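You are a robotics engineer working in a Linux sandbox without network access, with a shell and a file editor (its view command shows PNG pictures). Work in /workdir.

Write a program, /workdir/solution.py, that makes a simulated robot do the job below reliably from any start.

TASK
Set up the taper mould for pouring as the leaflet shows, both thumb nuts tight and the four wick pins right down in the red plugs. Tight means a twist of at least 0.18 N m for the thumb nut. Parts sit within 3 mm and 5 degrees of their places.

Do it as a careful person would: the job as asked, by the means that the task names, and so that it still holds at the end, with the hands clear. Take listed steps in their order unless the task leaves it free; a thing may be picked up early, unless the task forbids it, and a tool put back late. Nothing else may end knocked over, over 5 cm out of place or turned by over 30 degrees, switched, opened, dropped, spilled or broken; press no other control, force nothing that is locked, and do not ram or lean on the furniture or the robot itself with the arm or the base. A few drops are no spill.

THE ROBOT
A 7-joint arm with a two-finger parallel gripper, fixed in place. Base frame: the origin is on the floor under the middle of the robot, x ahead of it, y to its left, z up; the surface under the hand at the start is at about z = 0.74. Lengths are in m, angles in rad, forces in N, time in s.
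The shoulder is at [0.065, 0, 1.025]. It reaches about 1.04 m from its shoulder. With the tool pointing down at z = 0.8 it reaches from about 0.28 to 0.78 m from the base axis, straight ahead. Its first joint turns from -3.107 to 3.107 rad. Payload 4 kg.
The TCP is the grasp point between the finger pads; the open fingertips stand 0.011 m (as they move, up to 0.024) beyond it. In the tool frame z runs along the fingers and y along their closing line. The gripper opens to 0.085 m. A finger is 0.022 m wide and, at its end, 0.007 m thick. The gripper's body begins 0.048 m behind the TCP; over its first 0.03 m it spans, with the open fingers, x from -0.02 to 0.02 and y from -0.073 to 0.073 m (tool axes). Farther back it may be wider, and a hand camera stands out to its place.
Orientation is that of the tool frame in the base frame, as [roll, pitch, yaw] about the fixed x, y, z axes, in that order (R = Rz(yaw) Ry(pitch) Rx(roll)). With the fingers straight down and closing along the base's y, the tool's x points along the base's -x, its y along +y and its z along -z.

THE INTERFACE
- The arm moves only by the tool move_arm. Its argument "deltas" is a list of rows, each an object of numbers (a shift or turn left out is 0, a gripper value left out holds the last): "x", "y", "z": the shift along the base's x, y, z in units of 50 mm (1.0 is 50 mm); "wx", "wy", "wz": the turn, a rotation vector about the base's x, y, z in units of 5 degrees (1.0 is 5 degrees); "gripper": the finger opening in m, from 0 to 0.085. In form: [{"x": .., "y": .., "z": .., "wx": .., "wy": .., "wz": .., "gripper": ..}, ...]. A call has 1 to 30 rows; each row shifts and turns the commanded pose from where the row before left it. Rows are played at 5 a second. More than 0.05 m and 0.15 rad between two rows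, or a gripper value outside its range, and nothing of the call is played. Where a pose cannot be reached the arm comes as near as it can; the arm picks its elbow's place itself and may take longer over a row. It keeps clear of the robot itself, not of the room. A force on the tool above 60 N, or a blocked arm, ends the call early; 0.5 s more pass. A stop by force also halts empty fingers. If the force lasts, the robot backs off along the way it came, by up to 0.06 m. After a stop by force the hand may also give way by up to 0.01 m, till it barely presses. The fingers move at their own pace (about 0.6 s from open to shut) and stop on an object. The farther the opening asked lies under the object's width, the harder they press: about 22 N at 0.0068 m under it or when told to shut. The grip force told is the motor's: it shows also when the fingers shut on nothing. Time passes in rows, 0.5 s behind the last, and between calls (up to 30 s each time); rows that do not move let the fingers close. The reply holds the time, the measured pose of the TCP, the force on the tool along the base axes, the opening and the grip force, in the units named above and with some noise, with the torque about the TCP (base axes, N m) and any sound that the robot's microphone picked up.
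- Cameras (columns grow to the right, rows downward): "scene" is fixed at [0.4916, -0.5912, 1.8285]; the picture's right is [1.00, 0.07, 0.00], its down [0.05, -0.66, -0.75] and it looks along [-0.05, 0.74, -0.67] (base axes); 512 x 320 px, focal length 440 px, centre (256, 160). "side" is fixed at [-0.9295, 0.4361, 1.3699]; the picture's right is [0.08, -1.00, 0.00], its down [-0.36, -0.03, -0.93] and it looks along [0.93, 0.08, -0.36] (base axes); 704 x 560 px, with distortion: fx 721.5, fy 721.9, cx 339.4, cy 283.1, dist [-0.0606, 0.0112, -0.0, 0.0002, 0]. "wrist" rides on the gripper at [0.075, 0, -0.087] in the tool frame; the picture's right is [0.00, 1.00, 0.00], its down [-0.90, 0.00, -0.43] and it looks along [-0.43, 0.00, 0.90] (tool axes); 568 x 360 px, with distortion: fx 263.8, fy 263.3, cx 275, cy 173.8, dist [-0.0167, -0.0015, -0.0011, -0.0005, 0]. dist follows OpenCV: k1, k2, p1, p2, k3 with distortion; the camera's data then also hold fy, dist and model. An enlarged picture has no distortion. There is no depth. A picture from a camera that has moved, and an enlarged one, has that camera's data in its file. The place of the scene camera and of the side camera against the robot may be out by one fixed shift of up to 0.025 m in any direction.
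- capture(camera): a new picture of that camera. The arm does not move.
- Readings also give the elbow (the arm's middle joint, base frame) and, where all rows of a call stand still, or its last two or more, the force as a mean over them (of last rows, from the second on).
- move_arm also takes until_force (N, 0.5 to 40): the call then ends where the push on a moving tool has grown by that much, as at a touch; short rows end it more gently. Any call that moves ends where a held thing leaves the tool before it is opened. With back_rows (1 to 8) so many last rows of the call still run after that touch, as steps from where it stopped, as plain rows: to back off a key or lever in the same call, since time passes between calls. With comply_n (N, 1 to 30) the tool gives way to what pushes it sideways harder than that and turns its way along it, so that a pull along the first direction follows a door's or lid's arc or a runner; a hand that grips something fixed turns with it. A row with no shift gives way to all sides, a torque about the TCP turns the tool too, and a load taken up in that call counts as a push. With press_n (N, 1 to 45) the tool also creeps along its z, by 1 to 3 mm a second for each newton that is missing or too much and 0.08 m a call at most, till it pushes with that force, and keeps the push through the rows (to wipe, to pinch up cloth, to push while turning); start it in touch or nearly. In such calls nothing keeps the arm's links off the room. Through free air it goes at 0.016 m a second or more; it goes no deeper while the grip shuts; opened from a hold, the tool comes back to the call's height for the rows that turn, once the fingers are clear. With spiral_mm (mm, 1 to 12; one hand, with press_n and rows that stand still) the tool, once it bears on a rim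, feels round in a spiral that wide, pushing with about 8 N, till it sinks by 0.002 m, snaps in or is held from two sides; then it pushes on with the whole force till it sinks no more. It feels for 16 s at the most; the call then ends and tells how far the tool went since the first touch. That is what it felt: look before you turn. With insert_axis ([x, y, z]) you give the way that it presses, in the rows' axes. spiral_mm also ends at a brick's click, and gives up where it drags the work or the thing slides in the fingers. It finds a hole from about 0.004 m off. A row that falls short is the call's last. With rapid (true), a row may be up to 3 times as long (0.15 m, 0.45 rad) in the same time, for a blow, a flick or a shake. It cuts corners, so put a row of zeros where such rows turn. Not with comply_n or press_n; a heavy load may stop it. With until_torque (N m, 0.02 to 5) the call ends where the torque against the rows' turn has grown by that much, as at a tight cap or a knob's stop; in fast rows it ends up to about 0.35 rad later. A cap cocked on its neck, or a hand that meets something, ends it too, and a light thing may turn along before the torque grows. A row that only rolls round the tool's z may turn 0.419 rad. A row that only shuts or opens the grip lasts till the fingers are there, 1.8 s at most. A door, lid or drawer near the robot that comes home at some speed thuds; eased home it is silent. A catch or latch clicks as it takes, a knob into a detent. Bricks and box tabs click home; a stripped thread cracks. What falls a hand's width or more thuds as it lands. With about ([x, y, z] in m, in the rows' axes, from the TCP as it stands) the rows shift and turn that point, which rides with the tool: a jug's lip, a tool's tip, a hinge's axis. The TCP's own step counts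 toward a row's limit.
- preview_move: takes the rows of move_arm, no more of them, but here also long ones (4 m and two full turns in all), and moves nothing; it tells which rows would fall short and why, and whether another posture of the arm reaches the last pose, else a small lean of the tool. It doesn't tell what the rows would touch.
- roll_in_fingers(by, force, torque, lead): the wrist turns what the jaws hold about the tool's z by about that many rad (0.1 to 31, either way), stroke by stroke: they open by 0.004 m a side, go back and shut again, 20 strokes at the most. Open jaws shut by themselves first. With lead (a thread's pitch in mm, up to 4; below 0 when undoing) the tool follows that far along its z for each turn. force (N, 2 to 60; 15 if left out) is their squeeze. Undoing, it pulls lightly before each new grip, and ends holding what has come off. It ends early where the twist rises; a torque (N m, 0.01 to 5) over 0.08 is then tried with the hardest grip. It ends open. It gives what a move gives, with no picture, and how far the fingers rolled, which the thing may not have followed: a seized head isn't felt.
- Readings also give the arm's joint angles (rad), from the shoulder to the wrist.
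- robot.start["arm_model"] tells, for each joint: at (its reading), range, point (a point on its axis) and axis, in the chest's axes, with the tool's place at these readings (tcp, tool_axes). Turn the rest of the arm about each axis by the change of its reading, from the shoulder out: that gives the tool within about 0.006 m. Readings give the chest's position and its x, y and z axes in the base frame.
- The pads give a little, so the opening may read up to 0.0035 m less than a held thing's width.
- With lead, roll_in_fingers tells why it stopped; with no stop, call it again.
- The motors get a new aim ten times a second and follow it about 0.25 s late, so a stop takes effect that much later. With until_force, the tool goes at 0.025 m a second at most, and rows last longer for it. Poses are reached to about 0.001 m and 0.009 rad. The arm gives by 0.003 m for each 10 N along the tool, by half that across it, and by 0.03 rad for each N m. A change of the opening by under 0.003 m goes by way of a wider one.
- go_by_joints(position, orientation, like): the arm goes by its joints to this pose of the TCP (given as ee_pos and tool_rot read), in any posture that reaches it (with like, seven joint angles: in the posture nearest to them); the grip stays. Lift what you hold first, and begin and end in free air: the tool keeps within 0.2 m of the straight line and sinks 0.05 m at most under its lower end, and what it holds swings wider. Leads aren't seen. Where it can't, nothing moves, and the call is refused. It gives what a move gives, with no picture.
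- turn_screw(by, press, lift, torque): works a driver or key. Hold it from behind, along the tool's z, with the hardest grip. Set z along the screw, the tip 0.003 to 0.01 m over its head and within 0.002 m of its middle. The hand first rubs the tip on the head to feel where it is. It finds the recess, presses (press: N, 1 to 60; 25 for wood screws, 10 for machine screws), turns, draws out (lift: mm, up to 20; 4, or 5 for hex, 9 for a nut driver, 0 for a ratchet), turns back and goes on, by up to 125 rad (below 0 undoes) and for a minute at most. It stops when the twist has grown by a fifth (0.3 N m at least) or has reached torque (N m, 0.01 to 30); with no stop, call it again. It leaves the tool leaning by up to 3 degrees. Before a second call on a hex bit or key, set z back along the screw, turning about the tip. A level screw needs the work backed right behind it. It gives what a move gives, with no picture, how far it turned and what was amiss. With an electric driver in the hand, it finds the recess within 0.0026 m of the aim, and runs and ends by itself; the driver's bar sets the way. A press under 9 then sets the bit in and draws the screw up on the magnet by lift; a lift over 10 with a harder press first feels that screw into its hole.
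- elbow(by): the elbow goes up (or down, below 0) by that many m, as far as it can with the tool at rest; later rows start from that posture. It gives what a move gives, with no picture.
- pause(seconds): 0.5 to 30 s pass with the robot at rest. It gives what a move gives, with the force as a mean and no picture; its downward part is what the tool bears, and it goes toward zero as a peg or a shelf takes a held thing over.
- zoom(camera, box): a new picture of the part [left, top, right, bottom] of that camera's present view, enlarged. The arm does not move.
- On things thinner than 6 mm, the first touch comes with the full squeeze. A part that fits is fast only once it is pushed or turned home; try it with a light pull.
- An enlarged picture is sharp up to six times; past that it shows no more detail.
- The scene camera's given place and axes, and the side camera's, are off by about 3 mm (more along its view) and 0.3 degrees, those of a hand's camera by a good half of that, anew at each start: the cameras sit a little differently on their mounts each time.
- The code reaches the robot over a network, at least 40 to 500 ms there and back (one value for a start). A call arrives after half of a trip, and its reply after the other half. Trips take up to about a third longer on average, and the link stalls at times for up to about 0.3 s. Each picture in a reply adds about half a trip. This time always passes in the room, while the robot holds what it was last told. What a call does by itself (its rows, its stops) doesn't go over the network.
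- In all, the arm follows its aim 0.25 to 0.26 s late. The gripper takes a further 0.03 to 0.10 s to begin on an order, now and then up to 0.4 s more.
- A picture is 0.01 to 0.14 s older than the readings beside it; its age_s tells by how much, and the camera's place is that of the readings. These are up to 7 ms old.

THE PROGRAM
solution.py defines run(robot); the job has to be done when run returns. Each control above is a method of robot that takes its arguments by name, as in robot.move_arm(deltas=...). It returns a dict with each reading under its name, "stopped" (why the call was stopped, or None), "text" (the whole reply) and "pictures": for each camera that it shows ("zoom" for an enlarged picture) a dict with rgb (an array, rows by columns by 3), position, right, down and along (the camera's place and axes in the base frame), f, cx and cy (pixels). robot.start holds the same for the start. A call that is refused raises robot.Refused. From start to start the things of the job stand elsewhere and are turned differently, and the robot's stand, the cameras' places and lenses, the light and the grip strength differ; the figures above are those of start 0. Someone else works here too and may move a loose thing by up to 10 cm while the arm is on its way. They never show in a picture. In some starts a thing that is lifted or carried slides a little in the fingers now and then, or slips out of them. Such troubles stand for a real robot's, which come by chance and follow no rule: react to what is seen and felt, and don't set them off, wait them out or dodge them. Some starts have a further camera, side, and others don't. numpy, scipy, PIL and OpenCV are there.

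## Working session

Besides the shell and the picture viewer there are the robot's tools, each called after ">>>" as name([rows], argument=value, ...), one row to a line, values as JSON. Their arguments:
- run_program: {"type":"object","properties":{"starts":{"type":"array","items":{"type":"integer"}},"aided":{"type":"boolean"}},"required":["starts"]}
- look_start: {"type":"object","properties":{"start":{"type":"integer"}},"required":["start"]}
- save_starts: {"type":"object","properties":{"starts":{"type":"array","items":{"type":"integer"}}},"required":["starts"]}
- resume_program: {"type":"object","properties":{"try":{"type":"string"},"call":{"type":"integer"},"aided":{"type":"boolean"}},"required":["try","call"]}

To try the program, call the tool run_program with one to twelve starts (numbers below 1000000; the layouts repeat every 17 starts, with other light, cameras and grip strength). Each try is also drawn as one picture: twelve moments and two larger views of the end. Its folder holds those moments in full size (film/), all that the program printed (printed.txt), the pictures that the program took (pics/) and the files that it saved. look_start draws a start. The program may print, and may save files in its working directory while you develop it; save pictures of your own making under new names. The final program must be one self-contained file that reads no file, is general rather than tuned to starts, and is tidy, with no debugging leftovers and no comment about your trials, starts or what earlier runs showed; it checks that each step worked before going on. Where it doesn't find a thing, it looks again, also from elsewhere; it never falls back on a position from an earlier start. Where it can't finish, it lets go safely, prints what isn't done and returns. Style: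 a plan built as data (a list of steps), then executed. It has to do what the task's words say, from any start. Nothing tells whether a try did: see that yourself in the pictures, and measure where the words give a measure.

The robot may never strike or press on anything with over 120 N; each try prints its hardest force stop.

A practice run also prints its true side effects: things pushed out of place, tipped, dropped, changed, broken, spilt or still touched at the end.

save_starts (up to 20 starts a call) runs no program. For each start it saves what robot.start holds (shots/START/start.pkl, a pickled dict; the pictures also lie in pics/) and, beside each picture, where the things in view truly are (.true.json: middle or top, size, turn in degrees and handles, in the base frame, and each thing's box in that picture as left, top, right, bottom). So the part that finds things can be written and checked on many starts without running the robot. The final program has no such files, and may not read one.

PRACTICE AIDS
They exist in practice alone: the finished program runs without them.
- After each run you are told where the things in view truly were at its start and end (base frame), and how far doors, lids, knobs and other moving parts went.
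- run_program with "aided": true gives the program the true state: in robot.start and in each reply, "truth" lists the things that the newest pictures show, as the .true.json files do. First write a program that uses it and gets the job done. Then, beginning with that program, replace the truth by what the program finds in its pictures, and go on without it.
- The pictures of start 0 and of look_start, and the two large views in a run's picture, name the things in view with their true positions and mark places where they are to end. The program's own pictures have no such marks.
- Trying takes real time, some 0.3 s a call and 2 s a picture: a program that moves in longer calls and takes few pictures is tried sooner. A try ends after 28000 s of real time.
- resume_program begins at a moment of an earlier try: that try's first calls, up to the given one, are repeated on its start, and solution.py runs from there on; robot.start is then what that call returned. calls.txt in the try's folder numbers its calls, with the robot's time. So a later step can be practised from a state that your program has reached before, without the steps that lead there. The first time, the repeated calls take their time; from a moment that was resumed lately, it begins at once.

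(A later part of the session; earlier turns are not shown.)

```bash
cd /workdir && cat src/c_vision.py src/d_finder.py
```

```text
# ---------------------------------------------------------------------------------------------------
# Pictures and the fitting of edge models
# ---------------------------------------------------------------------------------------------------


class View:
    """An undistorted picture with its camera's pose."""

    def __init__(self, picture):
        axes = np.column_stack([picture["right"], picture["down"], picture["along"]])
        self.camera = pose(picture["position"], Rotation.from_matrix(axes).as_matrix())
        self.focal, self.centre = picture["f"], np.array([picture["cx"], picture["cy"]]) - 0.5
        self.rgb = np.ascontiguousarray(picture["rgb"], np.uint8)
        self.size = np.array(self.rgb.shape[1::-1])
        self.log = np.log(cv2.GaussianBlur(self.rgb.astype(np.float32), (0, 0), 0.7) + 4)
        self.screens = []

    @property
    def eye(self):
        return self.camera[:3, 3]

    def seen_from(self, frame):
        """The same picture with its camera and screens given in another frame."""
        view = copy.copy(self)
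        view.camera = inverse(frame) @ self.camera
        view.screens = [(inverse(frame) @ place, solids) for place, solids in self.screens]
        return view

    def behind(self, screens):
        """The same picture with further things that hide parts of it."""
        view = copy.copy(self)
        view.screens = self.screens + screens
        return view

    def project(self, points):
        local = carry(inverse(self.camera), points)
        return self.centre + self.focal * local[..., :2] / np.maximum(local[..., 2:], 1e-3)

    def on_level(self, pixels, height):
        """The points at a height that show at these pixels."""
        flat = (np.asarray(pixels, float) - self.centre) / self.focal
        rays = np.concatenate([flat, np.ones_like(flat[..., :1])], -1) @ self.camera[:3, :3].T
        return self.eye + rays * (height - self.eye[2]) / np.minimum(rays[..., 2:], -1e-3)

    def frames(self, points, border=3):
        pixels = self.project(points)
        return ((pixels >= border) & (pixels < self.size - 1 - border)).all(-1)

    def shows(self, points, border=3):
        """Which points are in the picture and not behind a screen, such as a finger."""
        shown = self.frames(points, border)
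        for place, solids in self.screens:
            back = inverse(place)
            shown[shown] = first_hit(solids, carry(back, self.eye), carry(back, points[shown])) > 0.995
        return shown

    def pixel_size(self, point):
        return abs(carry(inverse(self.camera), point)[2]) / self.focal


def sample(image, pixels):
    pixels = pixels.astype(np.float32)
    values = cv2.remap(image, pixels[..., 0], pixels[..., 1], cv2.INTER_LINEAR, borderMode=cv2.BORDER_REPLICATE)
    return values.astype(np.float32)


def silhouette(solids, eye, step):
    """Points on the silhouette of solids, with the edge's direction and the way outward at each."""
    points, along = [], []
    for solid in solids:
        if solid.round:
            radius, height = solid.half[0], solid.half[2]
            rim = circle(max(16, math.ceil(2 * math.pi * radius / step)))
            points += [solid.centre + rim * radius + side * height * Z for side in (-1, 1)]
            along += [np.cross(Z, rim)] * 2
            toward = (eye - solid.centre) * (X + Y)
            angle = math.acos(min(1, radius / max(norm(toward), 1e-9)))
            lines = [(turn(side * angle * Z) @ unit(toward) * radius, height * Z) for side in (-1, 1)]
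        else:
            lines = [(np.roll([0, a, b], k) * solid.half, np.eye(3)[k] * solid.half)
                     for k in range(3) for a in (-1, 1) for b in (-1, 1)]
        for middle, reach in lines:
            points.append(solid.centre + spaced(middle - reach, middle + reach, step)[1:-1])
            along.append(np.tile(unit(reach), (len(points[-1]), 1)))
    points, along = np.vstack(points), np.vstack(along)
    aside = unit(np.cross(along, points - eye))
    left, right = (np.isfinite(first_hit(solids, eye, points + side * 0.2 * MM * aside)) for side in (1, -1))
    edge = left != right
    return points[edge], along[edge], np.where(left[:, None], -aside, aside)[edge]


def model_edges(kind, eye):
    """A part's visible edges: points, directions, ways outward, tones and weights."""
    groups = [(*silhouette(outline.solids, eye, kind.step), outline) for outline in kind.outlines]
    groups += [(loop.points, loop.along, np.cross(loop.along, Z), loop) for loop in kind.loops
               if unit(eye - loop.points[0])[2] * loop.facing > 0.25]
    edges = [(points, along, outward, np.tile(TONES[look.tone], (len(points), 1)), np.full(len(points), look.weight))
             for points, along, outward, look in groups]
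    edges = [np.concatenate(column) for column in zip(*edges)]
    free = first_hit(kind.solids, eye, edges[0]) > 1 - 3 * MM / norm(eye - kind.middle)
    return [column[free] for column in edges]


Match = namedtuple("Match", "points pixels normals offsets weights expected")


def match_edges(kind, place, view, reach):
    """Looks across each model edge, up to `reach` pixels away, for the edge in the picture."""
    edges = model_edges(kind, carry(inverse(place), view.eye))
    shown = view.shows(carry(place, edges[0] + 0.5 * MM * edges[2]))
    points, along, outward, tones, weights = (column[shown] for column in edges)
    if len(points) == 0:
        return Match(points, np.zeros((0, 2)), np.zeros((0, 2)), weights, weights, 0.0)
    pixels, ahead, outside = (view.project(carry(place, points + 0.1 * MM * way)) for way in (0, along, outward))
    tangents = unit(ahead - pixels)
    normals = tangents[:, ::-1] * (1, -1)
    normals *= np.sign(((outside - pixels) * normals).sum(1))[:, None]

    def across(image, steps):
        line = pixels[:, None] + steps[..., None] * normals[:, None]
        return sum(sample(image, line + side * tangents[:, None]) for side in (-1, 0, 1)) / 3

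    steps = np.arange(-math.ceil(reach) - 1.5, math.ceil(reach) + 2)
    profile = across(view.log, steps[None])
    change, steps = profile[:, :-3] - profile[:, 3:], steps[:-3] + 1.5
    drop = np.where(tones.any(1)[:, None], (change * tones[:, None]).sum(-1), 0.8 * norm(change, axis=-1))
    peaks = (drop >= ndimage.maximum_filter1d(drop, 3, axis=1)) * np.minimum(drop, 0.7)
    best = (peaks * (1 - 0.4 * (steps / steps[-1]) ** 2)).argmax(1)
    found = (peaks[np.arange(len(best)), best] > 0.12) & (np.abs(steps[best]) < steps[-1])

    # The share of the inner colour in the pixels across an edge places it to a fraction of a pixel.
    offsets, half = steps[best], np.clip(1.2 * MM / view.pixel_size(place[:3, 3]), 1.3, 2.5)
    for _ in range(2):
        colours = across(view.rgb, offsets[:, None] + np.linspace(-half, half, 9))
        span = colours[:, :1] - colours[:, -1:]
        share = ((colours - colours[:, -1:]) * span).sum(-1) / ((span ** 2).sum(-1) + 1e-6)
        offsets = offsets + (np.clip(share, 0, 1).sum(1) - 4.5) * half / 4
    targets = pixels + offsets[:, None] * normals
    return Match(*(column[found] for column in (points, targets, normals, offsets, weights)), weights.sum())


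def misfits(matches, place, views):
    return np.concatenate([((view.project(carry(place, match.points)) - match.pixels) * match.normals).sum(1)
                           for match, view in zip(matches, views)])


def solve(residual, matches, start, scale):
    """Robust Gauss-Newton steps for unknowns that each have a standard normal prior."""
    x, basis = start.copy(), np.eye(len(start))
    weights = np.concatenate([match.weights for match in matches])
    for _ in range(2):
        errors = residual(x)
        slopes = np.stack([(residual(x + 1e-3 * e) - errors) / 1e-3 for e in basis], 1)
        weighted = slopes.T * weights / (1 + (errors / scale) ** 2) ** 2 / scale ** 2
        x -= np.linalg.solve(weighted @ slopes + basis, weighted @ errors + x)
    return x


def agreement(kind, place, views):
    """The share of a part's expected edges that the pictures show where they should be."""
    good = expected = 0
    for view in views:
        slack = max(1.1, 0.6 * MM / view.pixel_size(carry(place, kind.middle)))
        match = match_edges(kind, place, view, slack + 1)
        good, expected = good + match.weights[np.abs(match.offsets) < slack].sum(), expected + match.expected
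    return good / max(expected, 18)


def visible(kind, place, view):
    """The share of a part's edges that a picture would show."""
    points, *_, weights = model_edges(kind, carry(inverse(place), view.eye))
    return weights[view.shows(carry(place, points))].sum() / max(weights.sum(), 1)


def leeway(shift, rise, tilt, spin):
    """How far a guess may be off, in mm and degrees."""
    return np.array([shift * MM, shift * MM, rise * MM, tilt * DEG, tilt * DEG, spin * DEG])


def fit(kind, guess, views, spread, reach):
    """Refines a pose on pictures; returns it with its agreement.

    `spread` is the guess's leeway, and `reach` how far from the guess edges are looked for.
    """
    pivot = carry(guess, kind.middle)
    views = [view for view in views if view.frames(carry(guess, kind.corners)).any()]
    if not views:
        return guess, 0.0

    def placed(x):
        return shifted(turned(guess, x[3:] * spread[3:], pivot), x[:3] * spread[:3])

    x, pixels = np.zeros(6), max(3.0, reach / min(view.pixel_size(pivot) for view in views))
    for window in np.geomspace(pixels, 2.5, round(1.5 * math.log2(pixels / 2.5)) + 3):
        matches = [match_edges(kind, placed(x), view, window) for view in views]
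        if sum(len(match.points) for match in matches) < 8:
            return guess, 0.0
        x = solve(lambda y: misfits(matches, placed(y), views), matches, x, 0.45 * window)
    return placed(x), agreement(kind, placed(x), views)


def best_fit(kind, guesses, views, spread, reach, enough=1):
    """The best fit from some guesses, which are tried in turn till one agrees well enough."""
    best = (None, -1)
    for guess in guesses:
        best = max(best, fit(kind, guess, views, spread, reach), key=lambda trial: trial[1])
        if best[1] >= enough:
            break
    return best


def calibrate(kind, guess, views):
    """Finds how the camera sits on its mount, and a flat part's pose, from views on all sides of it."""
    spread = np.array([3 * MM] * 3 + [0.4 * DEG] * 3 + [10 * MM, 10 * MM, 0.3 * MM, 2 * DEG])

    def unpack(x):
        x = x * spread
        mount, copies = pose(x[:3], turn(x[3:6])), [copy.copy(view) for view in views]
        for view in copies:
            view.camera = view.camera @ mount
        return mount, shifted(turned(guess, x[9] * Z, guess[:3, 3]), x[6:9]), copies

    x = np.zeros(10)
    for window in (12, 8, 5, 3, 2, 2):
        _, place, copies = unpack(x)
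        matches = [match_edges(kind, place, view, window) for view in copies]
        x = solve(lambda y: misfits(matches, *unpack(y)[1:]), matches, x, 0.4 * window)
    mount, place, copies = unpack(x)
    return mount, place, agreement(kind, place, copies)


# ---------------------------------------------------------------------------------------------------
# Finding things: patches of colour on level planes give guesses, which the edge models then test
# ---------------------------------------------------------------------------------------------------

WOOD = np.array([0.38, 0.42])

# Colours by log(red / green), log(green / blue) and log brightness against the bench's wood.
COLOURS = {
    "wood": lambda warm, yellow, light: (abs(warm - 0.4) < 0.2) & (abs(yellow - 0.42) < 0.2),
    "foreign": lambda *tint: ~COLOURS["wood"](*tint),
    "red": lambda warm, yellow, light: (warm > 0.7) & (yellow < 0.45),
    "green": lambda warm, yellow, light: (warm < -0.25) & (yellow > 0.1),
    "blue": lambda warm, yellow, light: (warm < -0.08) & (yellow < -0.17),
    "gold": lambda warm, yellow, light: (yellow - 0.5 * warm > 0.5) & (warm > 0.05),
    "white": lambda warm, yellow, light: (abs(warm) < 0.2) & (abs(yellow) < 0.17) & (light > -0.5),
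    "black": lambda warm, yellow, light: light < -0.95,
    "beech": lambda warm, yellow, light: (abs(warm - 0.11) < 0.11) & (abs(yellow - 0.33) < 0.17),
}

# A thing shows as a patch of colour at a height in mm. The patch may be a ring with a `wall`, or the rim
# of a mass that is at least `bulk` wide. `rests` are the poses that the thing may have over its patch;
# a fallen pin has none, as its shank shows how it lies.
Sign = namedtuple("Sign", "colour height patch rests spread wall bulk", defaults=(math.inf, 0))


def resting(height, about=X, degrees=0, at=(0, 0, 0), turns=1):
    """The poses of a part that is turned over by some degrees, with a point of it at a height in mm."""
    rotations = [turn(2 * math.pi * k / turns * Z) @ turn(degrees * DEG * about) for k in range(turns)]
    return [pose((height * Z - rotation @ at) * MM, rotation) for rotation in rotations]


FLAT, LOOSE = leeway(8, 1.5, 1, 4), leeway(8, 10, 12, 20)
SIGNS = {
    LEAFLET: [Sign("foreign", 10, block(215, 20, 1), resting(25, X, 60, (0, 29, 0), 2), leeway(50, 2, 1, 3),
                   bulk=0.11)],
    BASE: [Sign("blue", 15, block(135, 40, 1), resting(0), FLAT)],
    HEAD: [Sign("green", 18, block(132, 24, 1), resting(0) + resting(24, X, 180), leeway(8, 4, 3, 4)),
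           Sign("green", 35, block(132, 14, 1), resting(24, X, 90, (0, 0, 12), 2), leeway(8, 4, 3, 4))],
    GUIDE: [Sign("white", 17, block(132, 10, 1), resting(12) + resting(0), leeway(8, 5, 4, 4))],
    PLUG: [Sign("red", 14, drum(15, 1), resting(0) + resting(24, X, 180), FLAT),
           Sign("red", 16, drum(15, 1), resting(14.4, Y, 90, (0, 0, 10), 8), leeway(5, 2, 6, 25))],
    NUT: [Sign("gold", 12, drum(13, 1), resting(0) + resting(14, X, 180), FLAT),
          Sign("gold", 16, drum(12, 1), resting(13, Y, 90, (0, 0, 9), 8), leeway(5, 2, 3, 25))],
    TUBE: [Sign("white", top, drum(13.2, 1), resting(top - 90), leeway(6, 4, 1, 1), 3.4 * MM) for top in (90, 100)]
    + [Sign("white", 25, block(42, 10, 1), resting(13, Y, 90, (0, 0, 45)) + resting(35, Y, 60, (0, 0, 45), 2), LOOSE)],
    PIN: [Sign("black", 132, drum(7, 1), resting(6.5), leeway(6, 2, 1, 1)),
          Sign("black", 7, drum(8, 1), None, leeway(4, 3, 3, 3))],
}

# The heights in mm of what a fallen thing may lie on: the bench, things on it, and the top of the mould.
FLOORS = (*range(0, 43, 6), 118, 126, 134, 142, 154)


def tints(view):
    return view.log[..., 0] - view.log[..., 1], view.log[..., 1] - view.log[..., 2], view.log.max(-1)


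def within(polygon, point):
    """How far inside a level polygon a point lies."""
    return cv2.pointPolygonTest(polygon, (float(point[0]), float(point[1])), True)


def apart(kind, place, middles):
    return all(norm(carry(place, kind.middle) - middle) > 0.85 * kind.width for middle in middles)


def along_shank(knob, views):
    """The pose of a pin with its knob at a point, turned to where the pictures show a thin line."""
    length = PIN.middle[2]
    ways = np.vstack([circle(180) * math.cos(slope) + math.sin(slope) * Z for slope in np.arange(-87, 45, 3) * DEG])
    ways = ways[knob[2] + length * ways[:, 2] > BENCH - 5 * MM]
    points = knob + ways[:, None] * np.linspace(0.2, 0.97, 12)[:, None] * length
    total, count = np.zeros((2, len(ways)))
    for view in views:
        aside = 3 * MM * unit(np.cross(ways[:, None], points - view.eye))
        left, middle, right = (sample(view.log, view.project(points + side * aside)) for side in (-1, 0, 1))
        ridge = np.minimum(norm(middle - left, axis=-1), norm(middle - right, axis=-1)) - norm(left - right, axis=-1) / 2
        shown = view.shows(points)
        total, count = total + (np.clip(ridge, 0, 0.3) * shown).sum(1), count + shown.sum(1)
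    way = ways[(total / (count + 12)).argmax()]
    return pose(knob + length * way, turn(swing(Z, -way)))


class Chart:
    """Pictures laid out on level planes over a part of the bench."""

    def __init__(self, views, centre, radius, bench=None):
        self.views, self.bench = views, bench
        self.low, self.span = np.array(centre[:2]) - radius, 2 * radius
        colours = [np.stack(tints(view), -1)[::4, ::4].reshape(-1, 3) for view in views]
        woods = [each[COLOURS["wood"](*each.T)] for each in colours]
        usual = np.median(np.vstack(woods + [[*WOOD, 5.2]]), axis=0)
        self.casts = [(*usual[:2] - WOOD, np.median(wood[:, 2]) if len(wood) > 1000 else usual[2]) for wood in woods]

    def points(self, height, cell):
        steps = np.arange(round(self.span / cell)) * cell
        x, y = np.meshgrid(self.low[0] + steps, self.low[1] + steps)
        return np.stack([x, y, np.full_like(x, height)], -1)

    def share(self, colour, height, cell):
        """For each cell of a level plane, the share of the pictures that show a colour there."""
        count = round(self.span / cell)
        total, seen = np.zeros((2, count, count), np.float32)
        coarse = self.points(height, 6 * MM)
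        square = np.float32([(0, 0), (1, 0), (0, 1), (1, 1)])
        for view, cast in zip(self.views, self.casts):
            shown = view.shows(coarse)
            if shown.any():
                mask = COLOURS[colour](*(tint - shift for tint, shift in zip(tints(view), cast))).astype(np.float32)
                mask = cv2.GaussianBlur(mask, (0, 0), max(0.3, 0.4 * cell / view.pixel_size(coarse[shown][0])))
                cells = (view.on_level(square * 200, height)[:, :2] - self.low) / cell
                mapping = cv2.getPerspectiveTransform(square * 200, cells.astype(np.float32))
                weight = cv2.warpAffine(shown.astype(np.float32), np.eye(2, 3) * 6 * MM / cell, (count, count))
                total += cv2.warpPerspective(mask, mapping, (count, count)) * weight
                seen += weight
        return total / np.maximum(seen, 0.5)

    def bench_under(self, point):
        """The outline of the bench that a point stands on."""
        points = self.points(BENCH, 5 * MM)[..., :2]
        labels, _ = ndimage.label(ndimage.binary_opening(self.share("wood", BENCH, 5 * MM) > 0.6, iterations=3))
        near = labels[(norm(points - point[:2], axis=-1) < 0.2) & (labels > 0)]
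        return cv2.convexHull(points[np.isin(labels, near)].astype(np.float32))

    def fixtures(self):
        """Points on the beech racks and rests: the wide ones stand high, the slim ones low."""
        cell = 4 * MM
        points, beech = self.points(BENCH, cell), self.share("beech", BENCH + 15 * MM, cell) > 0.6
        beech = ndimage.binary_opening(beech) & (ndimage.uniform_filter(self.share("wood", BENCH, cell), 40) > 0.3)
        wide = ndimage.binary_opening(ndimage.binary_closing(beech, iterations=3), np.ones((6, 6)))
        return np.vstack([points[beech] + 10 * MM * Z] + [points[wide] + height * MM * Z for height in (23, 36)])

    def clearings(self):
        """Points on the bench with bare wood round them."""
        cell = 5 * MM
        points, bare = self.points(BENCH, cell), self.share("wood", BENCH, cell) > 0.6
        room = ndimage.distance_transform_edt(bare) * cell
        return [point for point in points[::4, ::4][room[::4, ::4] > 0.02] if within(self.bench, point) > 0.02]

    def patches(self, sign, floor, taken):
        """The scores and frames of the places on a floor where a sign's patch shows, away from some points."""
        length, width, _ = sign.patch.half
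        cell = np.clip(min(width / 3, sign.wall / 2.5), 1.3 * MM, 5 * MM)
        share = self.share(sign.colour, BENCH + (floor + sign.height) * MM, cell)
        if sign.bulk:
            core = ndimage.distance_transform_edt(ndimage.uniform_filter(share, 5) > 0.3) * cell > sign.bulk / 2
            share *= ndimage.distance_transform_edt(~core) * cell < 0.7 * sign.bulk
        margin = np.clip(width / 2, 3 * MM, 8 * MM)
        steps = np.arange(-math.ceil((length + margin) / cell), math.ceil((length + margin) / cell) + 1) * cell
        grid = np.stack([*np.meshgrid(steps, steps), np.zeros((len(steps),) * 2)], -1)
        angles = [0.0] if sign.patch.round else np.arange(0, math.pi, min(10 * DEG, 0.6 * width / length))
        best, heading = np.zeros((2, *share.shape), np.float32)
        for angle in angles:
            depth = distance([sign.patch._replace(half=np.array([length, width, 1]))], grid @ turn(angle * Z))
            inside = (depth < 0) & (depth > -sign.wall)
            around = ~inside & (depth < margin)
            score = cv2.filter2D(share, -1, inside / inside.sum() - around / around.sum())
            heading[score > best] = angle
            best = np.maximum(best, score)
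        peaks = np.argwhere((best > 0.3) & (best == ndimage.maximum_filter(best, round(2 * width / cell) + 1)))
        found = []
        for peak in sorted(map(tuple, peaks), key=lambda peak: -best[peak]):
            spot = self.low + np.array(peak[::-1]) * cell
            if (self.bench is None or within(self.bench, spot) > 0) and all(norm(spot - t[:2]) > width for t in taken):
                found.append((best[peak], pose((*spot, BENCH + floor * MM), turn(heading[peak] * Z))))
        return found

    def guesses(self, sign, frame):
        if sign.rests is None:
            return [along_shank(carry(frame, sign.height * MM * Z), self.views)]
        return [frame @ rest for rest in sign.rests]

    def find(self, kind, wanted, taken=(), floors=(0,)):
        """Poses with their agreements, the best first, for things of a kind that are not at the taken points."""
        trials, found = [], []
        for floor, sign in itertools.product(floors, SIGNS[kind]):
            for _, frame in self.patches(sign, floor, taken)[:wanted + 3]:
                reach = 2 * sign.spread[0] / 3 + 2 * MM
                fits = [fit(kind, guess, self.views, sign.spread, reach) for guess in self.guesses(sign, frame)]
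                trials.append(max(fits, key=lambda trial: trial[1] + 0.1 * (lean(trial[0]) < 10 * DEG)))
            found = []
            for place, quality in sorted(trials, key=lambda trial: -trial[1]):
                if apart(kind, place, [*taken, *(carry(other, kind.middle) for other, _ in found)]):
                    found.append((place, quality))
            if sum(quality > 0.7 for _, quality in found) >= wanted:
                break
        return found

    def examine(self, kind, taken):
        """The best pose, with its agreement, for one thing that may lie anyhow and on anything."""
        trials = [(None, 0.0)]
        for sign in SIGNS[kind]:
            patches = [patch for floor in FLOORS for patch in self.patches(sign, floor, taken)[:1]]
            for _, frame in sorted(patches, key=lambda patch: -patch[0])[:2]:
                place, quality = best_fit(kind, self.guesses(sign, frame), self.views, LOOSE, 9 * MM)
                tipped = [turned(place, angle * DEG * frame[:3, :3] @ axis, carry(place, kind.middle))
                          for angle in (0, 12, 30) for axis in circle(4 if angle else 1)]
                trials += [(place, quality), best_fit(kind, tipped, self.views, LOOSE, 7 * MM, 0.88)]
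        return max((trial for trial in trials if trial[0] is None or apart(kind, trial[0], taken)),
                   key=lambda trial: trial[1])
```

```bash
cd /workdir && cat src/e_arm.py src/f_planner.py src/g_scene.py
```

```text
# ---------------------------------------------------------------------------------------------------
# The arm and its hand
# ---------------------------------------------------------------------------------------------------

SHOULDER = np.array([0.06, 0, 1.025])
UPPER_ARM, FOREARM, WRIST = 0.4208, 0.3143, 0.3095
LENS = pose((0.075, 0, -0.087), turn(-25.4 * DEG * Y) @ turn(90 * DEG * Z))
FULL_OPENING = 0.085


def fingertip(opening):
    """How far the fingertips stand beyond the TCP."""
    return math.sqrt(0.05715 ** 2 - (opening / 2 - 0.0051) ** 2) - 0.0325


@functools.lru_cache(maxsize=64)
def hand(opening):
    """The solids of the gripper and its camera, in the tool frame."""
    gap, tip = opening / 2 / MM, fingertip(opening) / MM
    solids = [block(20, 43, (-100, -48)), drum(38, (-170, -98)), drum(47, (-350, -170)),
              block((-54, -30), 18, (-121, -81)), block((30, 98), 22, (-128, -81)),
              block((30, 78), 43, (-162, -137)), block(18, max(68, gap + 31), (-100, -60))]
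    for side in (-1, 1):
        solids += [block(11, (side * gap, side * (gap + 7)), (tip - 6, tip)),
                   block(11, (side * gap, side * (gap + 14)), (tip - 43, tip - 6)),
                   block(18, (side * gap, side * (gap + 31)), (tip - 62, tip - 41))]
    return solids


@functools.lru_cache(maxsize=64)
def hand_corners(opening):
    return skin(hand(opening), 0.05)


def pointing(heading, pitch=0.0):
    """The orientation with the fingers down, tipped by `pitch` toward the camera's heading."""
    return turn(heading * Z) @ turn(-pitch * Y) @ np.diag([-1.0, 1, -1])


def bearing(point):
    return math.atan2(point[1] - SHOULDER[1], point[0] - SHOULDER[0])


def joints(tool):
    """The joint angles for a pose with the elbow up; None if it is out of easy reach."""
    wrist = tool[:3, 3] - WRIST * tool[:3, 2]
    reach = wrist - SHOULDER
    span = norm(reach)
    if not 0.27 < span < UPPER_ARM + FOREARM - 0.012:
        return None
    elbow = math.acos((span ** 2 - UPPER_ARM ** 2 - FOREARM ** 2) / (2 * UPPER_ARM * FOREARM))
    shoulder = math.acos(reach[2] / span) - math.asin(FOREARM * math.sin(elbow) / span)
    last = (turn(bearing(wrist) * Z) @ turn((shoulder + elbow) * Y)).T @ tool[:3, :3] @ turn(math.pi * Z)
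    bend = math.acos(np.clip(last[2, 2], -1, 1))
    angles = [bearing(wrist), shoulder, 0.0, elbow, -math.atan2(last[1, 2], last[0, 2]), bend,
              -math.atan2(last[2, 1], -last[2, 0])]
    return angles if 0.15 < bend < 1.95 and abs(angles[4]) < 1.5 and abs(angles[6]) < 2.8 else None


def polar(tool):
    """A pose as bearing, radius, height, spin and tilt. Even steps in these never unwind the wrist."""
    angle = bearing(tool[:3, 3])
    rotation = turn(-angle * Z) @ tool[:3, :3]
    tilt = swing(-Z, rotation[:, 2])
    level = turn(-tilt) @ rotation
    return np.array([angle, norm((tool[:3, 3] - SHOULDER)[:2]), tool[2, 3],
                     math.atan2(level[1, 0], level[0, 0]), tilt[0], tilt[1]])


def from_polar(angle, radius, height, spin, tilt_x, tilt_y):
    around = turn(angle * Z)
    return pose(SHOULDER * (X + Y) + radius * around[:, 0] + height * Z,
                around @ turn([tilt_x, tilt_y, 0]) @ pointing(spin + math.pi))


def sweep(start, end, step=0.04):
    """Poses on an arc round the shoulder."""
    a, b = polar(start), polar(end)
    change = b - a
    length = norm([change[0] * max(a[1], b[1]), change[1], change[2]])
    count = math.ceil(max(length / step, (abs(change[0]) + norm(change[3:])) / 0.13, 1))
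    return [from_polar(*(a + change * (k + 1) / count)) for k in range(count)]


def between(start, end, share):
    moved = turned(start, turn_between(start, end) * share, start[:3, 3])
    return shifted(moved, (end[:3, 3] - start[:3, 3]) * share)


def line(start, end, step=0.04):
    """Poses on a straight line."""
    count = math.ceil(max(norm(end[:3, 3] - start[:3, 3]) / step, norm(turn_between(start, end)) / 0.13, 1))
    return [between(start, end, (k + 1) / count) for k in range(count)]


class Arm:
    """Moves the robot and takes pictures with the hand camera."""

    def __init__(self, robot):
        self.robot = robot
        self.mount = np.eye(4)
        self.note(robot.start)
        start = robot.start["pictures"]["wrist"]
        self.focal, self.centre = start["f"], np.array([start["cx"], start["cy"]])
        self.size = np.array(start["rgb"].shape[1::-1])

    def note(self, reply, aim=None):
        """Keeps a reply's readings; returns whether the call ran to its end.

        Rows count from the commanded pose, which is reckoned halfway between the aim and the reading.
        """
        self.reply, self.width = reply, reply["gripper_width"]
        self.tool = self.aim = pose(reply["ee_pos"], Rotation.from_euler("xyz", reply["tool_rot"]).as_matrix())
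        if aim is not None and not reply["stopped"] and self.near(aim, 2.5 * MM):
            self.aim = between(aim, self.tool, 0.5)
        return not reply["stopped"]

    def follow(self, poses, opening=None, **options):
        for k in range(0, len(poses), 29):
            part, rows = poses[k:k + 29], []
            for start, end in zip([self.aim] + part, part):
                values = [*(end[:3, 3] - start[:3, 3]) / 0.05, *turn_between(start, end) / (5 * DEG)]
                rows.append(dict(zip(("x", "y", "z", "wx", "wy", "wz"), map(float, values))))
            if opening is not None:
                rows[0]["gripper"] = float(opening)
            if not self.note(self.robot.move_arm(deltas=rows + [{}], **options), part[-1]):
                return False
        return True

    def go(self, tool, step=0.04, **options):
        return self.follow(line(self.tool, tool, step), **options)

    def shift(self, vector, step=0.04, **options):
        return self.go(shifted(self.tool, vector), step, **options)

    def miss(self, tool, points=((0, 0, 0),)):
        """How far some points that ride with the tool are from where a pose would have them."""
        return carry(tool, points) - carry(self.tool, points)

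    def near(self, tool, tolerance):
        return norm(self.miss(tool, np.eye(3) * 0.05), axis=1).max() < tolerance

    def settle(self, tool, tolerance, points=((0, 0, 0),)):
        """Corrects the pose, all but its height, till the points are within a tolerance."""
        for _ in range(4):
            if norm(self.miss(tool, points)[:, :2], axis=1).max() < tolerance:
                break
            self.go(shifted(tool, (self.tool[2, 3] - tool[2, 3]) * Z), 0.01, until_force=6)

    def grip(self, opening):
        self.note(self.robot.move_arm(deltas=[{"gripper": float(opening)}, {}]), self.aim)

    def feel_in(self):
        """Presses down and feels round for the way in."""
        self.note(self.robot.move_arm(deltas=[{}] * 5, press_n=12, spiral_mm=2.5, insert_axis=[0, 0, -1]))

    def roll(self, turns, twist):
        """Screws a nut on by so many turns or till it takes a twist; returns the turns made and whether it did."""
        made, tight = 0, False
        for _ in range(6):
            if made < turns - 0.1 and not tight:
                angle = min(31, 2 * math.pi * (turns - made))
                self.note(self.robot.roll_in_fingers(by=angle, force=15, torque=twist, lead=PITCH / MM))
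                made += abs(self.reply["fingers rolled"]) / (2 * math.pi)
                tight = "torque asked for" in (self.reply["stopped"] or "")
        return made, tight

    def untangle(self):
        """In free air, brings the elbow back over the line from the shoulder to the wrist."""
        angles = self.reply["joint angles"]
        angle, radius, height, *_ = polar(self.tool)
        if abs(angles[2]) < 0.6 and abs(wrap(angles[0] - angle)) < 0.8 and abs(angles[6]) < 2.6:
            return
        tools = [from_polar(angle, out, height, spin, 0, 0) for out in (radius, 0.45) for spin in both(1.2, 2.2)]
        for tool in sorted(filter(joints, tools), key=lambda tool: abs(joints(tool)[6] - angles[6])):
            orientation = Rotation.from_matrix(tool[:3, :3]).as_euler("xyz")
            try:
                self.note(self.robot.go_by_joints(position=tool[:3, 3].tolist(), orientation=orientation.tolist(),
                                                  like=joints(tool)))
                return
            except self.robot.Refused:
                continue

    def picture(self, box):
        """A picture of a part of the camera's view, given in shares of its width and height."""
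        pixels = [float(edge) for edge in np.multiply(box, np.tile(self.size, 2))]
        view = View(self.robot.zoom(camera="wrist", box=pixels)["pictures"]["zoom"])
        view.camera = view.camera @ self.mount
        view.screens = [(self.tool, hand(self.width + 2 * MM))]
        return view

    def picture_of(self, points, margin=0.15):
        """A picture enlarged on some points, as far as the camera sees them."""
        local = carry(inverse(self.tool @ LENS), points)
        shares = np.clip((self.centre + self.focal * local[:, :2] / np.maximum(local[:, 2:], 0.01)) / self.size, 0, 1)
        low, high = shares.min(0), shares.max(0)
        half = np.clip((0.5 + margin) * (high - low).max(), 1 / 12, 0.499)
        middle = np.clip((low + high) / 2, half + 1e-4, 1 - half - 1e-4)
        return self.picture([*(middle - half), *(middle + half)])


# ---------------------------------------------------------------------------------------------------
# Choosing grips and ways
# ---------------------------------------------------------------------------------------------------

Hold = namedtuple("Hold", "tool width cost square")
Stance = namedtuple("Stance", "cost tool opening")
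NO_STANCE = Stance(math.inf, None, None)
FLOOR, OVERHEAD = BENCH + 1.8 * MM, BENCH + 0.175


def holds(kind, face, xs, zs, angles, width=None, site=np.eye(4), lever=1.0):
    """Ways to hold a part, as tool poses in its frame.

    The fingers close along the site's y on a `face` (half its length and its span of heights) and come
    down at one of the angles, with their tips at one of xs and zs. An off-centre grip costs 1 per `lever`.
    """
    width = width or kind.width
    half, low, high = face
    core = np.array([(x, 0, z) for x in np.arange(-half, half + 1, 2) for z in np.arange(low + 0.5, high)]) * MM
    result = []
    for angle, x, z in itertools.product(angles, xs, zs):
        rotation = pointing(0, angle * DEG)
        tip = pose((x * MM, 0, z * MM), rotation)
        local = carry(inverse(tip), core)
        touched = core[(np.abs(local[:, 0]) < 9.5 * MM) & (local[:, 2] < 0) & (local[:, 2] > -30 * MM), 2]
        tool = site @ shifted(tip, -fingertip(width) * rotation[:, 2])
        if len(touched) > 3 and min(distance(hand(width + 8 * MM), carry(inverse(tool), kind.skin)).min(),
                                    distance(kind.solids, carry(tool, hand_corners(width + 8 * MM))).min()) > 0.8 * MM:
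            contact = min(1, np.ptp(touched) / (min(high - low - 1, 20) * MM))
            offset = norm((site @ tip)[:2, 3])
            result.append(Hold(tool, width, 2 * (1 - contact) + offset / lever, angle == 0 and offset < 1 * MM))
    return result


def both(*values):
    return [0] + [side * value for value in values for side in (-1, 1)]


STEEP, SQUARE_ON, OVER = both(15, 30, 45, 60), both(75, 90)[1:], both(120, 135, 150)[1:]
HOLDS = {
    PLUG: holds(PLUG, (0, 0, 14), both(5), (4.5, 6, 7.7, 9.5, 11), STEEP + SQUARE_ON + OVER, lever=0.02),
    TUBE: holds(TUBE, (0, 0, 90), both(3, 6), (66, 74), STEEP, lever=0.02)
    + holds(TUBE, (0, 0, 90), both(3, 6), (45, 62, 78), SQUARE_ON, lever=0.02),
    HEAD: holds(HEAD, (130, 0, 24), both(15, 30), (5, 9, 13), both(15, 30, 45) + OVER, lever=0.015)
    + holds(HEAD, (20, 9, 24), both(5), (11, 13.5, 15.5, 17.5), both(15, 30, 40), 36 * MM,
            pose((0.114, 0, 0), turn(90 * DEG * Z)), lever=0.03),
    GUIDE: holds(GUIDE, (130, 0, 8), both(20, 40, 60, 80), (1.6, 3.5, 5), both(10, 20), lever=0.05),
    NUT: holds(NUT, (0, 4, 14), both(5), (3.5, 5.5, 7.5, 9.5), STEEP + SQUARE_ON + OVER, lever=0.02),
    PIN: holds(PIN, (0, 117, 131), both(1.5, 3.5), (113, 116, 119, 122), STEEP + SQUARE_ON, lever=0.02),
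}


def twins(kind, place):
    """The poses that leave a thing as it is."""
    places, count = [place], 24 if kind.round else 2
    if kind.reversible:
        places.append(place @ pose(2 * kind.middle, turn(math.pi * X)))
    if kind.round:
        places = [each @ pose(rotation=turn(math.atan2(each[2, 1], each[2, 0]) * Z)) for each in places]
    return [each @ pose(rotation=turn(2 * math.pi * k / count * Z)) for each in places for k in range(count)]


def strain(downward):
    """The cost of a tilted tool, from the downward part of its direction."""
    tilt = np.arccos(np.clip(downward, -1, 1))
    return np.where(tilt < 63 * DEG, (tilt / (25 * DEG)) ** 2 + tilt, np.inf)


def lowest(tool, opening):
    return carry(tool, hand_corners(opening))[:, 2].min()


def clearance(frame, solids, points):
    """How near some points come to solids in a frame, up to 30 mm."""
    local = carry(inverse(frame), points)
    low = np.min([solid.centre - solid.half for solid in solids], axis=0) - 0.03
    high = np.max([solid.centre + solid.half for solid in solids], axis=0) + 0.03
    return distance(solids, local[((local > low) & (local < high)).all(1)]).min(initial=0.03)


def stance(kind, place, hold, obstacles, rise, margins):
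    """The best tool pose and opening for a hold on a part at a place, from where it must lift by `rise`."""
    best = NO_STANCE
    for twin in twins(kind, place):
        tool = twin @ hold.tool
        cost = strain(-tool[2, 2]) + 3 * abs(tool[2, 1])
        if cost >= best.cost or abs(tool[2, 1]) > 0.52:
            continue
        angles, floor = joints(tool), lowest(tool, hold.width)
        if floor < FLOOR or angles is None or joints(shifted(tool, rise * Z)) is None:
            continue
        cost += 0.04 * angles[6] ** 2
        if cost >= best.cost:
            continue
        lens, middle = carry(shifted(tool, 0.03 * Z), LENS[:3, 3]), tool[:3, 3] + 0.02 * tool[:3, 2]
        near = obstacles[obstacles[:, 2] > floor - 1 * MM]
        shares = np.clip((near - middle) @ (lens - middle) / norm(lens - middle) ** 2, 0.2, 1)
        cost += 0.5 * (norm(near - middle - shares[:, None] * (lens - middle), axis=1).min(initial=1) < 0.012)
        for margin in margins:
            opening = hold.width + 2 * margin
            room = clearance(tool, hand(opening), near)
            total = cost + 3 * (1 - min(room, 0.012) / 0.012) ** 2 + 100 * (margins[0] - margin)
            if room > 1.5 * MM and total < best.cost and lowest(tool, opening) > FLOOR - 1 * MM:
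                best = Stance(total, tool, opening)
    return best


Transfer = namedtuple("Transfer", "cost hold pick drop")
NO_TRANSFER = Transfer(math.inf, None, None, None)


def transfers(kind, start, ends, options, obstacles, rise=0.04):
    """For each of some ends, the best of some holds for taking a part there, to be lowered by `rise`."""
    directions = np.array([hold.tool[:3, 2] for hold in options])

    def least_strain(place):
        return strain(np.max([-directions @ twin[2, :3] for twin in twins(kind, place)], axis=0))

    def around(place):
        return obstacles[norm(obstacles[:, :2] - place[:2, 3], axis=1) < 0.45]

    here, picks = around(start), {}
    floors = least_strain(start) + [hold.cost for hold in options]
    for end in ends:
        there, bounds, best = around(end), floors + least_strain(end), NO_TRANSFER
        for k in np.argsort(bounds, kind="stable"):
            if bounds[k] >= best.cost:
                break
            if k not in picks:
                picks[k] = stance(kind, start, options[k], here, 0.04, (9 * MM, 4.5 * MM))
            if options[k].cost + picks[k].cost < best.cost:
                drop = stance(kind, end, options[k], there, rise, (4 * MM,))
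                move = Transfer(options[k].cost + picks[k].cost + drop.cost, options[k], picks[k], drop)
                best = min(best, move, key=lambda each: each.cost)
        yield best


def seating_holds(kind):
    """The holds that a part may be set in with. Only slim parts are set in with a tilted tool."""
    return [hold for hold in HOLDS[kind] if hold.square or kind in (GUIDE, PIN)]


def handy(kind, place, obstacles):
    """Whether a part at a place could be gripped for seating, or else be stood upright."""
    options = seating_holds(kind) if lean(place) < 10 * DEG else HOLDS[kind]
    upright = pose((*carry(place, kind.middle)[:2], BENCH), turn(math.atan2(-place[0, 1], place[1, 1]) * Z))
    return next(transfers(kind, place, [upright], options, obstacles)).hold is not None


def fingertips_on(point, obstacles, slide=0 * Z):
    """The handiest pose with the shut fingertips on a point, from which they can slide some way; or None."""
    for pitch in np.arange(0, 50, 15) * DEG:
        tools = []
        for heading in np.arange(0, 360, 15) * DEG:
            rotation = pointing(heading, pitch)
            corners = hand_corners(0) @ rotation.T
            tool = pose(point - corners[corners[:, 2] < corners[:, 2].min() + 1 * MM].mean(0), rotation)
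            stops = [shifted(tool, shift) for shift in (0, slide, 0.03 * Z)]
            if all(map(joints, stops)) and min(clearance(stop, hand(0), obstacles) for stop in stops) > 3 * MM:
                tools.append(tool)
        if tools:
            return min(tools, key=lambda tool: abs(joints(tool)[6]))
    return None


def facing(target, heading, pitch, away):
    """The tool pose from which the camera has a target in the clear part of its picture."""
    rotation = pointing(heading, pitch)
    return pose(target - away * rotation @ turn(-12 * DEG * Y) @ Z - rotation @ LENS[:3, 3], rotation)


def station(angle, radius, height):
    """A tool pose for looking down on a slice of the bench."""
    return facing(from_polar(angle, radius, height, 0, 0, 0)[:3, 3], angle + 90 * DEG, -12 * DEG, 0)


def viewpoints(target, obstacles, count):
    """Tool poses in free air that show a target from above and from as different sides as can be reached."""
    tools = [facing(target, heading * DEG, pitch * DEG, away)
             for heading in range(0, 360, 30) for pitch in (-26, -10, 12, 32, 48) for away in (0.34, 0.44)]
    tools = [tool for tool in filter(joints, tools)
             if lowest(tool, 0) > OVERHEAD and clearance(tool, hand(FULL_OPENING), obstacles) > 0.025]
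    if not tools:
        return []
    sights = np.array([carry(tool, LENS[:3, 3]) - target for tool in tools])
    costs = norm(sights, axis=1) + 0.02 * np.abs([joints(tool)[6] for tool in tools])
    chosen = [np.argmax(unit(sights)[:, 2] - costs)]
    while len(chosen) < min(count, len(tools)):
        spacing = np.min([norm(unit(sights) - unit(sights[k]), axis=1) for k in chosen], axis=0)
        chosen.append(np.argmax(spacing - costs))
    return sorted((tools[k] for k in set(chosen)), key=lambda tool: polar(tool)[3])


def raised(tool, corners, height):
    """The pose lifted till some corners on the tool are above a height, and drawn in till it is in reach."""
    tool = shifted(tool, max(0, height - carry(tool, corners)[:, 2].min()) * Z)
    for _ in range(60):
        if norm(tool[:3, 3] - WRIST * tool[:3, 2] - SHOULDER) < UPPER_ARM + FOREARM - 0.0121:
            break
        tool = shifted(tool, -0.005 * unit((tool[:3, 3] - SHOULDER) * (X + Y)))
    return tool


def way(start, end, solids, obstacles, step):
    """Poses that lead up from one pose, across over everything, and down to another."""
    corners, tall = skin(solids, 0.05), obstacles[obstacles[:, 2] > OVERHEAD - 0.01]
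    best = (-math.inf, None)
    for height, radius in itertools.product(np.arange(OVERHEAD, 1.05, 0.03), (math.inf, 0.45)):
        stops = [raised(tool, corners, height) for tool in (start, end)]
        stops[1:1] = [from_polar(*np.minimum(polar(tool), [9, radius, 9, 9, 9, 9])) for tool in stops]
        across = [raised(tool, corners, height) for a, b in zip(stops, stops[1:]) for tool in sweep(a, b, step)]
        room = min(clearance(tool, solids, tall) for tool in across)
        if room > best[0] + 1 * MM:
            best = (room, line(start, stops[0], step) + across + line(stops[-1], end, step))
        if room > 0.025:
            break
    return best[1]


# ---------------------------------------------------------------------------------------------------
# What is known of the bench
# ---------------------------------------------------------------------------------------------------

# A seat gives, in mm, where a part goes along the base and how high its foot stands: when it first
# meets what holds it, when it is let go, and when it is home.
Seat = namedtuple("Seat", "kind x entry foot home")
PLUGS = [Seat(PLUG, x, 18, 12, 12) for x in SOCKETS]
TUBES = [Seat(TUBE, x, 36, 26, 26) for x in SOCKETS]
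HEAD_SEAT, GUIDE_SEAT = Seat(HEAD, 0, 154, 110, 110), Seat(GUIDE, 0, 154, 134, 134)
NUTS = [Seat(NUT, x, 154, 147.5, 142) for x in STUDS]
PINS = [Seat(PIN, x, 142, 33, 25) for x in SOCKETS]
SEATS = [*PLUGS, *TUBES, HEAD_SEAT, GUIDE_SEAT, *NUTS, *PINS]

MOVABLE = (HEAD, GUIDE, PLUG, NUT, TUBE, PIN)
WORKSPACE = ((0.35, 0.2), 0.75)
LEAFLET_SCREEN = [block(218, (-6, 315), (-2, 14))]
WALL = skin([block(900, (200, 200), (0, 600))], 0.025)
COLUMN = skin([drum(90, (740, 1100), 40)], 0.02)


@dataclass(eq=False)
class Thing:
    kind: Kind
    place: np.ndarray

    @property
    def middle(self):
        return carry(self.place, self.kind.middle)

    @property
    def corners(self):
        return carry(self.place, self.kind.corners)

    @property
    def skin(self):
        return carry(self.place, self.kind.skin)

    def gap(self, other):
        return distance(self.kind.solids, carry(inverse(self.place), other.skin)).min()


def level(place):
    return pose((*place[:2, 3], BENCH), turn(math.atan2(place[1, 0], place[0, 0]) * Z))


def locate(thing, views, reach):
    """Fits a thing anew, taking it as level, and as on the bench, where it nearly is."""
    kind = thing.kind
    place, _ = fit(kind, thing.place, views, leeway(4, 3, 3, 3), reach)
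    standing = abs(place[2, 2]) > math.cos(4 * DEG)
    if standing and kind is PIN:
        return place
    if standing:
        place = turned(place, swing(place[:3, 2], np.sign(place[2, 2]) * Z), carry(place, kind.middle))
    gap = carry(place, kind.skin)[:, 2].min() - BENCH
    grounded = gap < 3.5 * MM
    spread = leeway(2, 0.01 if grounded else 1, 0.02 if standing else 0.3, 1)
    return fit(kind, shifted(place, -gap * grounded * Z), views, spread, 1.5 * MM)[0]


class Scene:
    """The base, the parts that sit in it, the parts that lie loose, and what else is in the way."""

    def __init__(self, base, views):
        self.base = Thing(BASE, base)
        self.seated, self.loose = {}, []
        self.outline = Chart(views, *WORKSPACE).bench_under(self.base.middle)
        leaflets = Chart(views, *WORKSPACE, self.outline).find(LEAFLET, 1)
        self.leaflet = next((place for place, quality in leaflets if quality > 0.55), None)
        self.fixtures, self.spots = np.zeros((0, 3)), []

    def chart(self, views, centre, radius):
        return Chart(self.screened(views), centre, radius, self.outline)

    def place_of(self, seat, foot):
        return self.base.place @ pose(np.array([seat.x, 0, foot]) * MM)

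    def move_base(self, place):
        if place[:3, 0] @ self.base.place[:3, 0] < 0:
            place = place @ pose(rotation=turn(math.pi * Z))
        change = level(place) @ inverse(self.base.place)
        for thing in [self.base, *self.seated.values()]:
            thing.place = change @ thing.place

    def things(self, *but):
        return [thing for thing in (self.base, *self.seated.values(), *self.loose) if thing not in but]

    def middles(self, kind):
        return [thing.middle for thing in self.things() if thing.kind is kind]

    def missing(self, kind):
        return kind.count - len(self.middles(kind))

    def obstacles(self, *but):
        """Points on everything that the hand must keep off."""
        points = [COLUMN, self.fixtures] + [thing.skin for thing in self.things(*but)]
        if self.leaflet is not None:
            points += [carry(self.leaflet, LEAFLET.skin), carry(level(self.leaflet), WALL)]
        return np.vstack(points)

    def screened(self, views, thing=None):
        """The views with the leaflet, and what stands round a thing, marked as in the way."""
        screens = [(self.leaflet, LEAFLET_SCREEN)] if self.leaflet is not None else []
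        if thing is not None:
            screens += [(other.place, other.kind.solids) for other in self.things(thing) if other.gap(thing) < 0.12]
        return [view.behind(screens) for view in views]

    def confirm(self, views):
        """Drops the loose things that are not where the views should show them; tells if all were."""
        count = len(self.loose)
        for thing in list(self.loose):
            mine = self.screened(views, thing)
            if max(visible(thing.kind, thing.place, view) for view in mine) > 0.6:
                if fit(thing.kind, thing.place, mine, leeway(3, 2, 2, 2), 4 * MM)[1] < 0.35:
                    self.loose.remove(thing)
        return len(self.loose) == count

    def covered(self, seat):
        """Whether a part that comes later sits over a seat."""
        return any(later in self.seated and abs(later.x - seat.x) * MM < later.kind.solids[0].half[0]
                   for later in SEATS[SEATS.index(seat) + 1:] if later.kind is not PIN)

    def check_seat(self, seat, views, feet):
        """Notes, and tells, whether the views show a part sitting in a seat with its foot at one of some heights."""
        self.seated.pop(seat, None)
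        for foot in feet:
            thing = Thing(seat.kind, self.place_of(seat, foot))
            place, quality = fit(seat.kind, thing.place, self.screened(views, thing), leeway(1.5, 3, 2, 0.5), 3 * MM)
            if quality > 0.5 and norm(carry(place, seat.kind.middle) - thing.middle) < 3 * MM and lean(place) < 4 * DEG:
                self.seated[seat] = thing
                return True
        return False

    def clearings(self, thing, rotation):
        """Poses on free parts of the bench for a part that rests in an orientation, the roomiest first."""
        kind = thing.kind
        corners = kind.skin @ rotation.T
        rest = pose(-(corners.min(0) + corners.max(0)) / 2 * (X + Y) - corners[:, 2].min() * Z, rotation)
        headings = [0] if kind.round and lean(rest) < 10 * DEG else np.arange(0, 360, 15) * DEG
        nearest, options = cKDTree(self.obstacles(thing)[:, :2]), []
        for spot in self.spots:
            if 0.3 < norm((spot - SHOULDER)[:2]) < 0.66:
                for heading in headings:
                    place = pose(spot, turn((heading + bearing(spot)) * Z)) @ rest
                    corners = carry(place, kind.corners)
                    room = min(nearest.query(corners[:, :2])[0].min(), *(within(self.outline, c) for c in corners[::5]))
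                    if room > 0.012:
                        options.append((min(room, 0.08) - 0.05 * norm(spot - thing.middle), place))
        ranked = [place for _, place in sorted(options, key=lambda option: -option[0])]
        return [ranked[k] for k in np.unique(np.geomspace(1, len(ranked) + 1, 30)[:-1].astype(int) - 1) if ranked]

    def way_out(self, thing):
        """The short drag that frees a part most and brings it into reach, or lays a bar flat again."""
        if not thing.kind.round and abs(thing.place[2, 1]) > 0.8:
            return -0.04 * unit(thing.place[:3, 2] * (X + Y))
        nearest = cKDTree(self.obstacles(thing))

        def gain(drag):
            room = np.mean([min(nearest.query(thing.skin + share * drag)[0].min(), 0.03) for share in (0.3, 0.6, 1)])
            middle = thing.middle + drag
            return room - 0.5 * max(0, norm((middle - SHOULDER)[:2]) - 0.62) + min(0.05, within(self.outline, middle))

        return max(0.04 * circle(12), key=gain)
```

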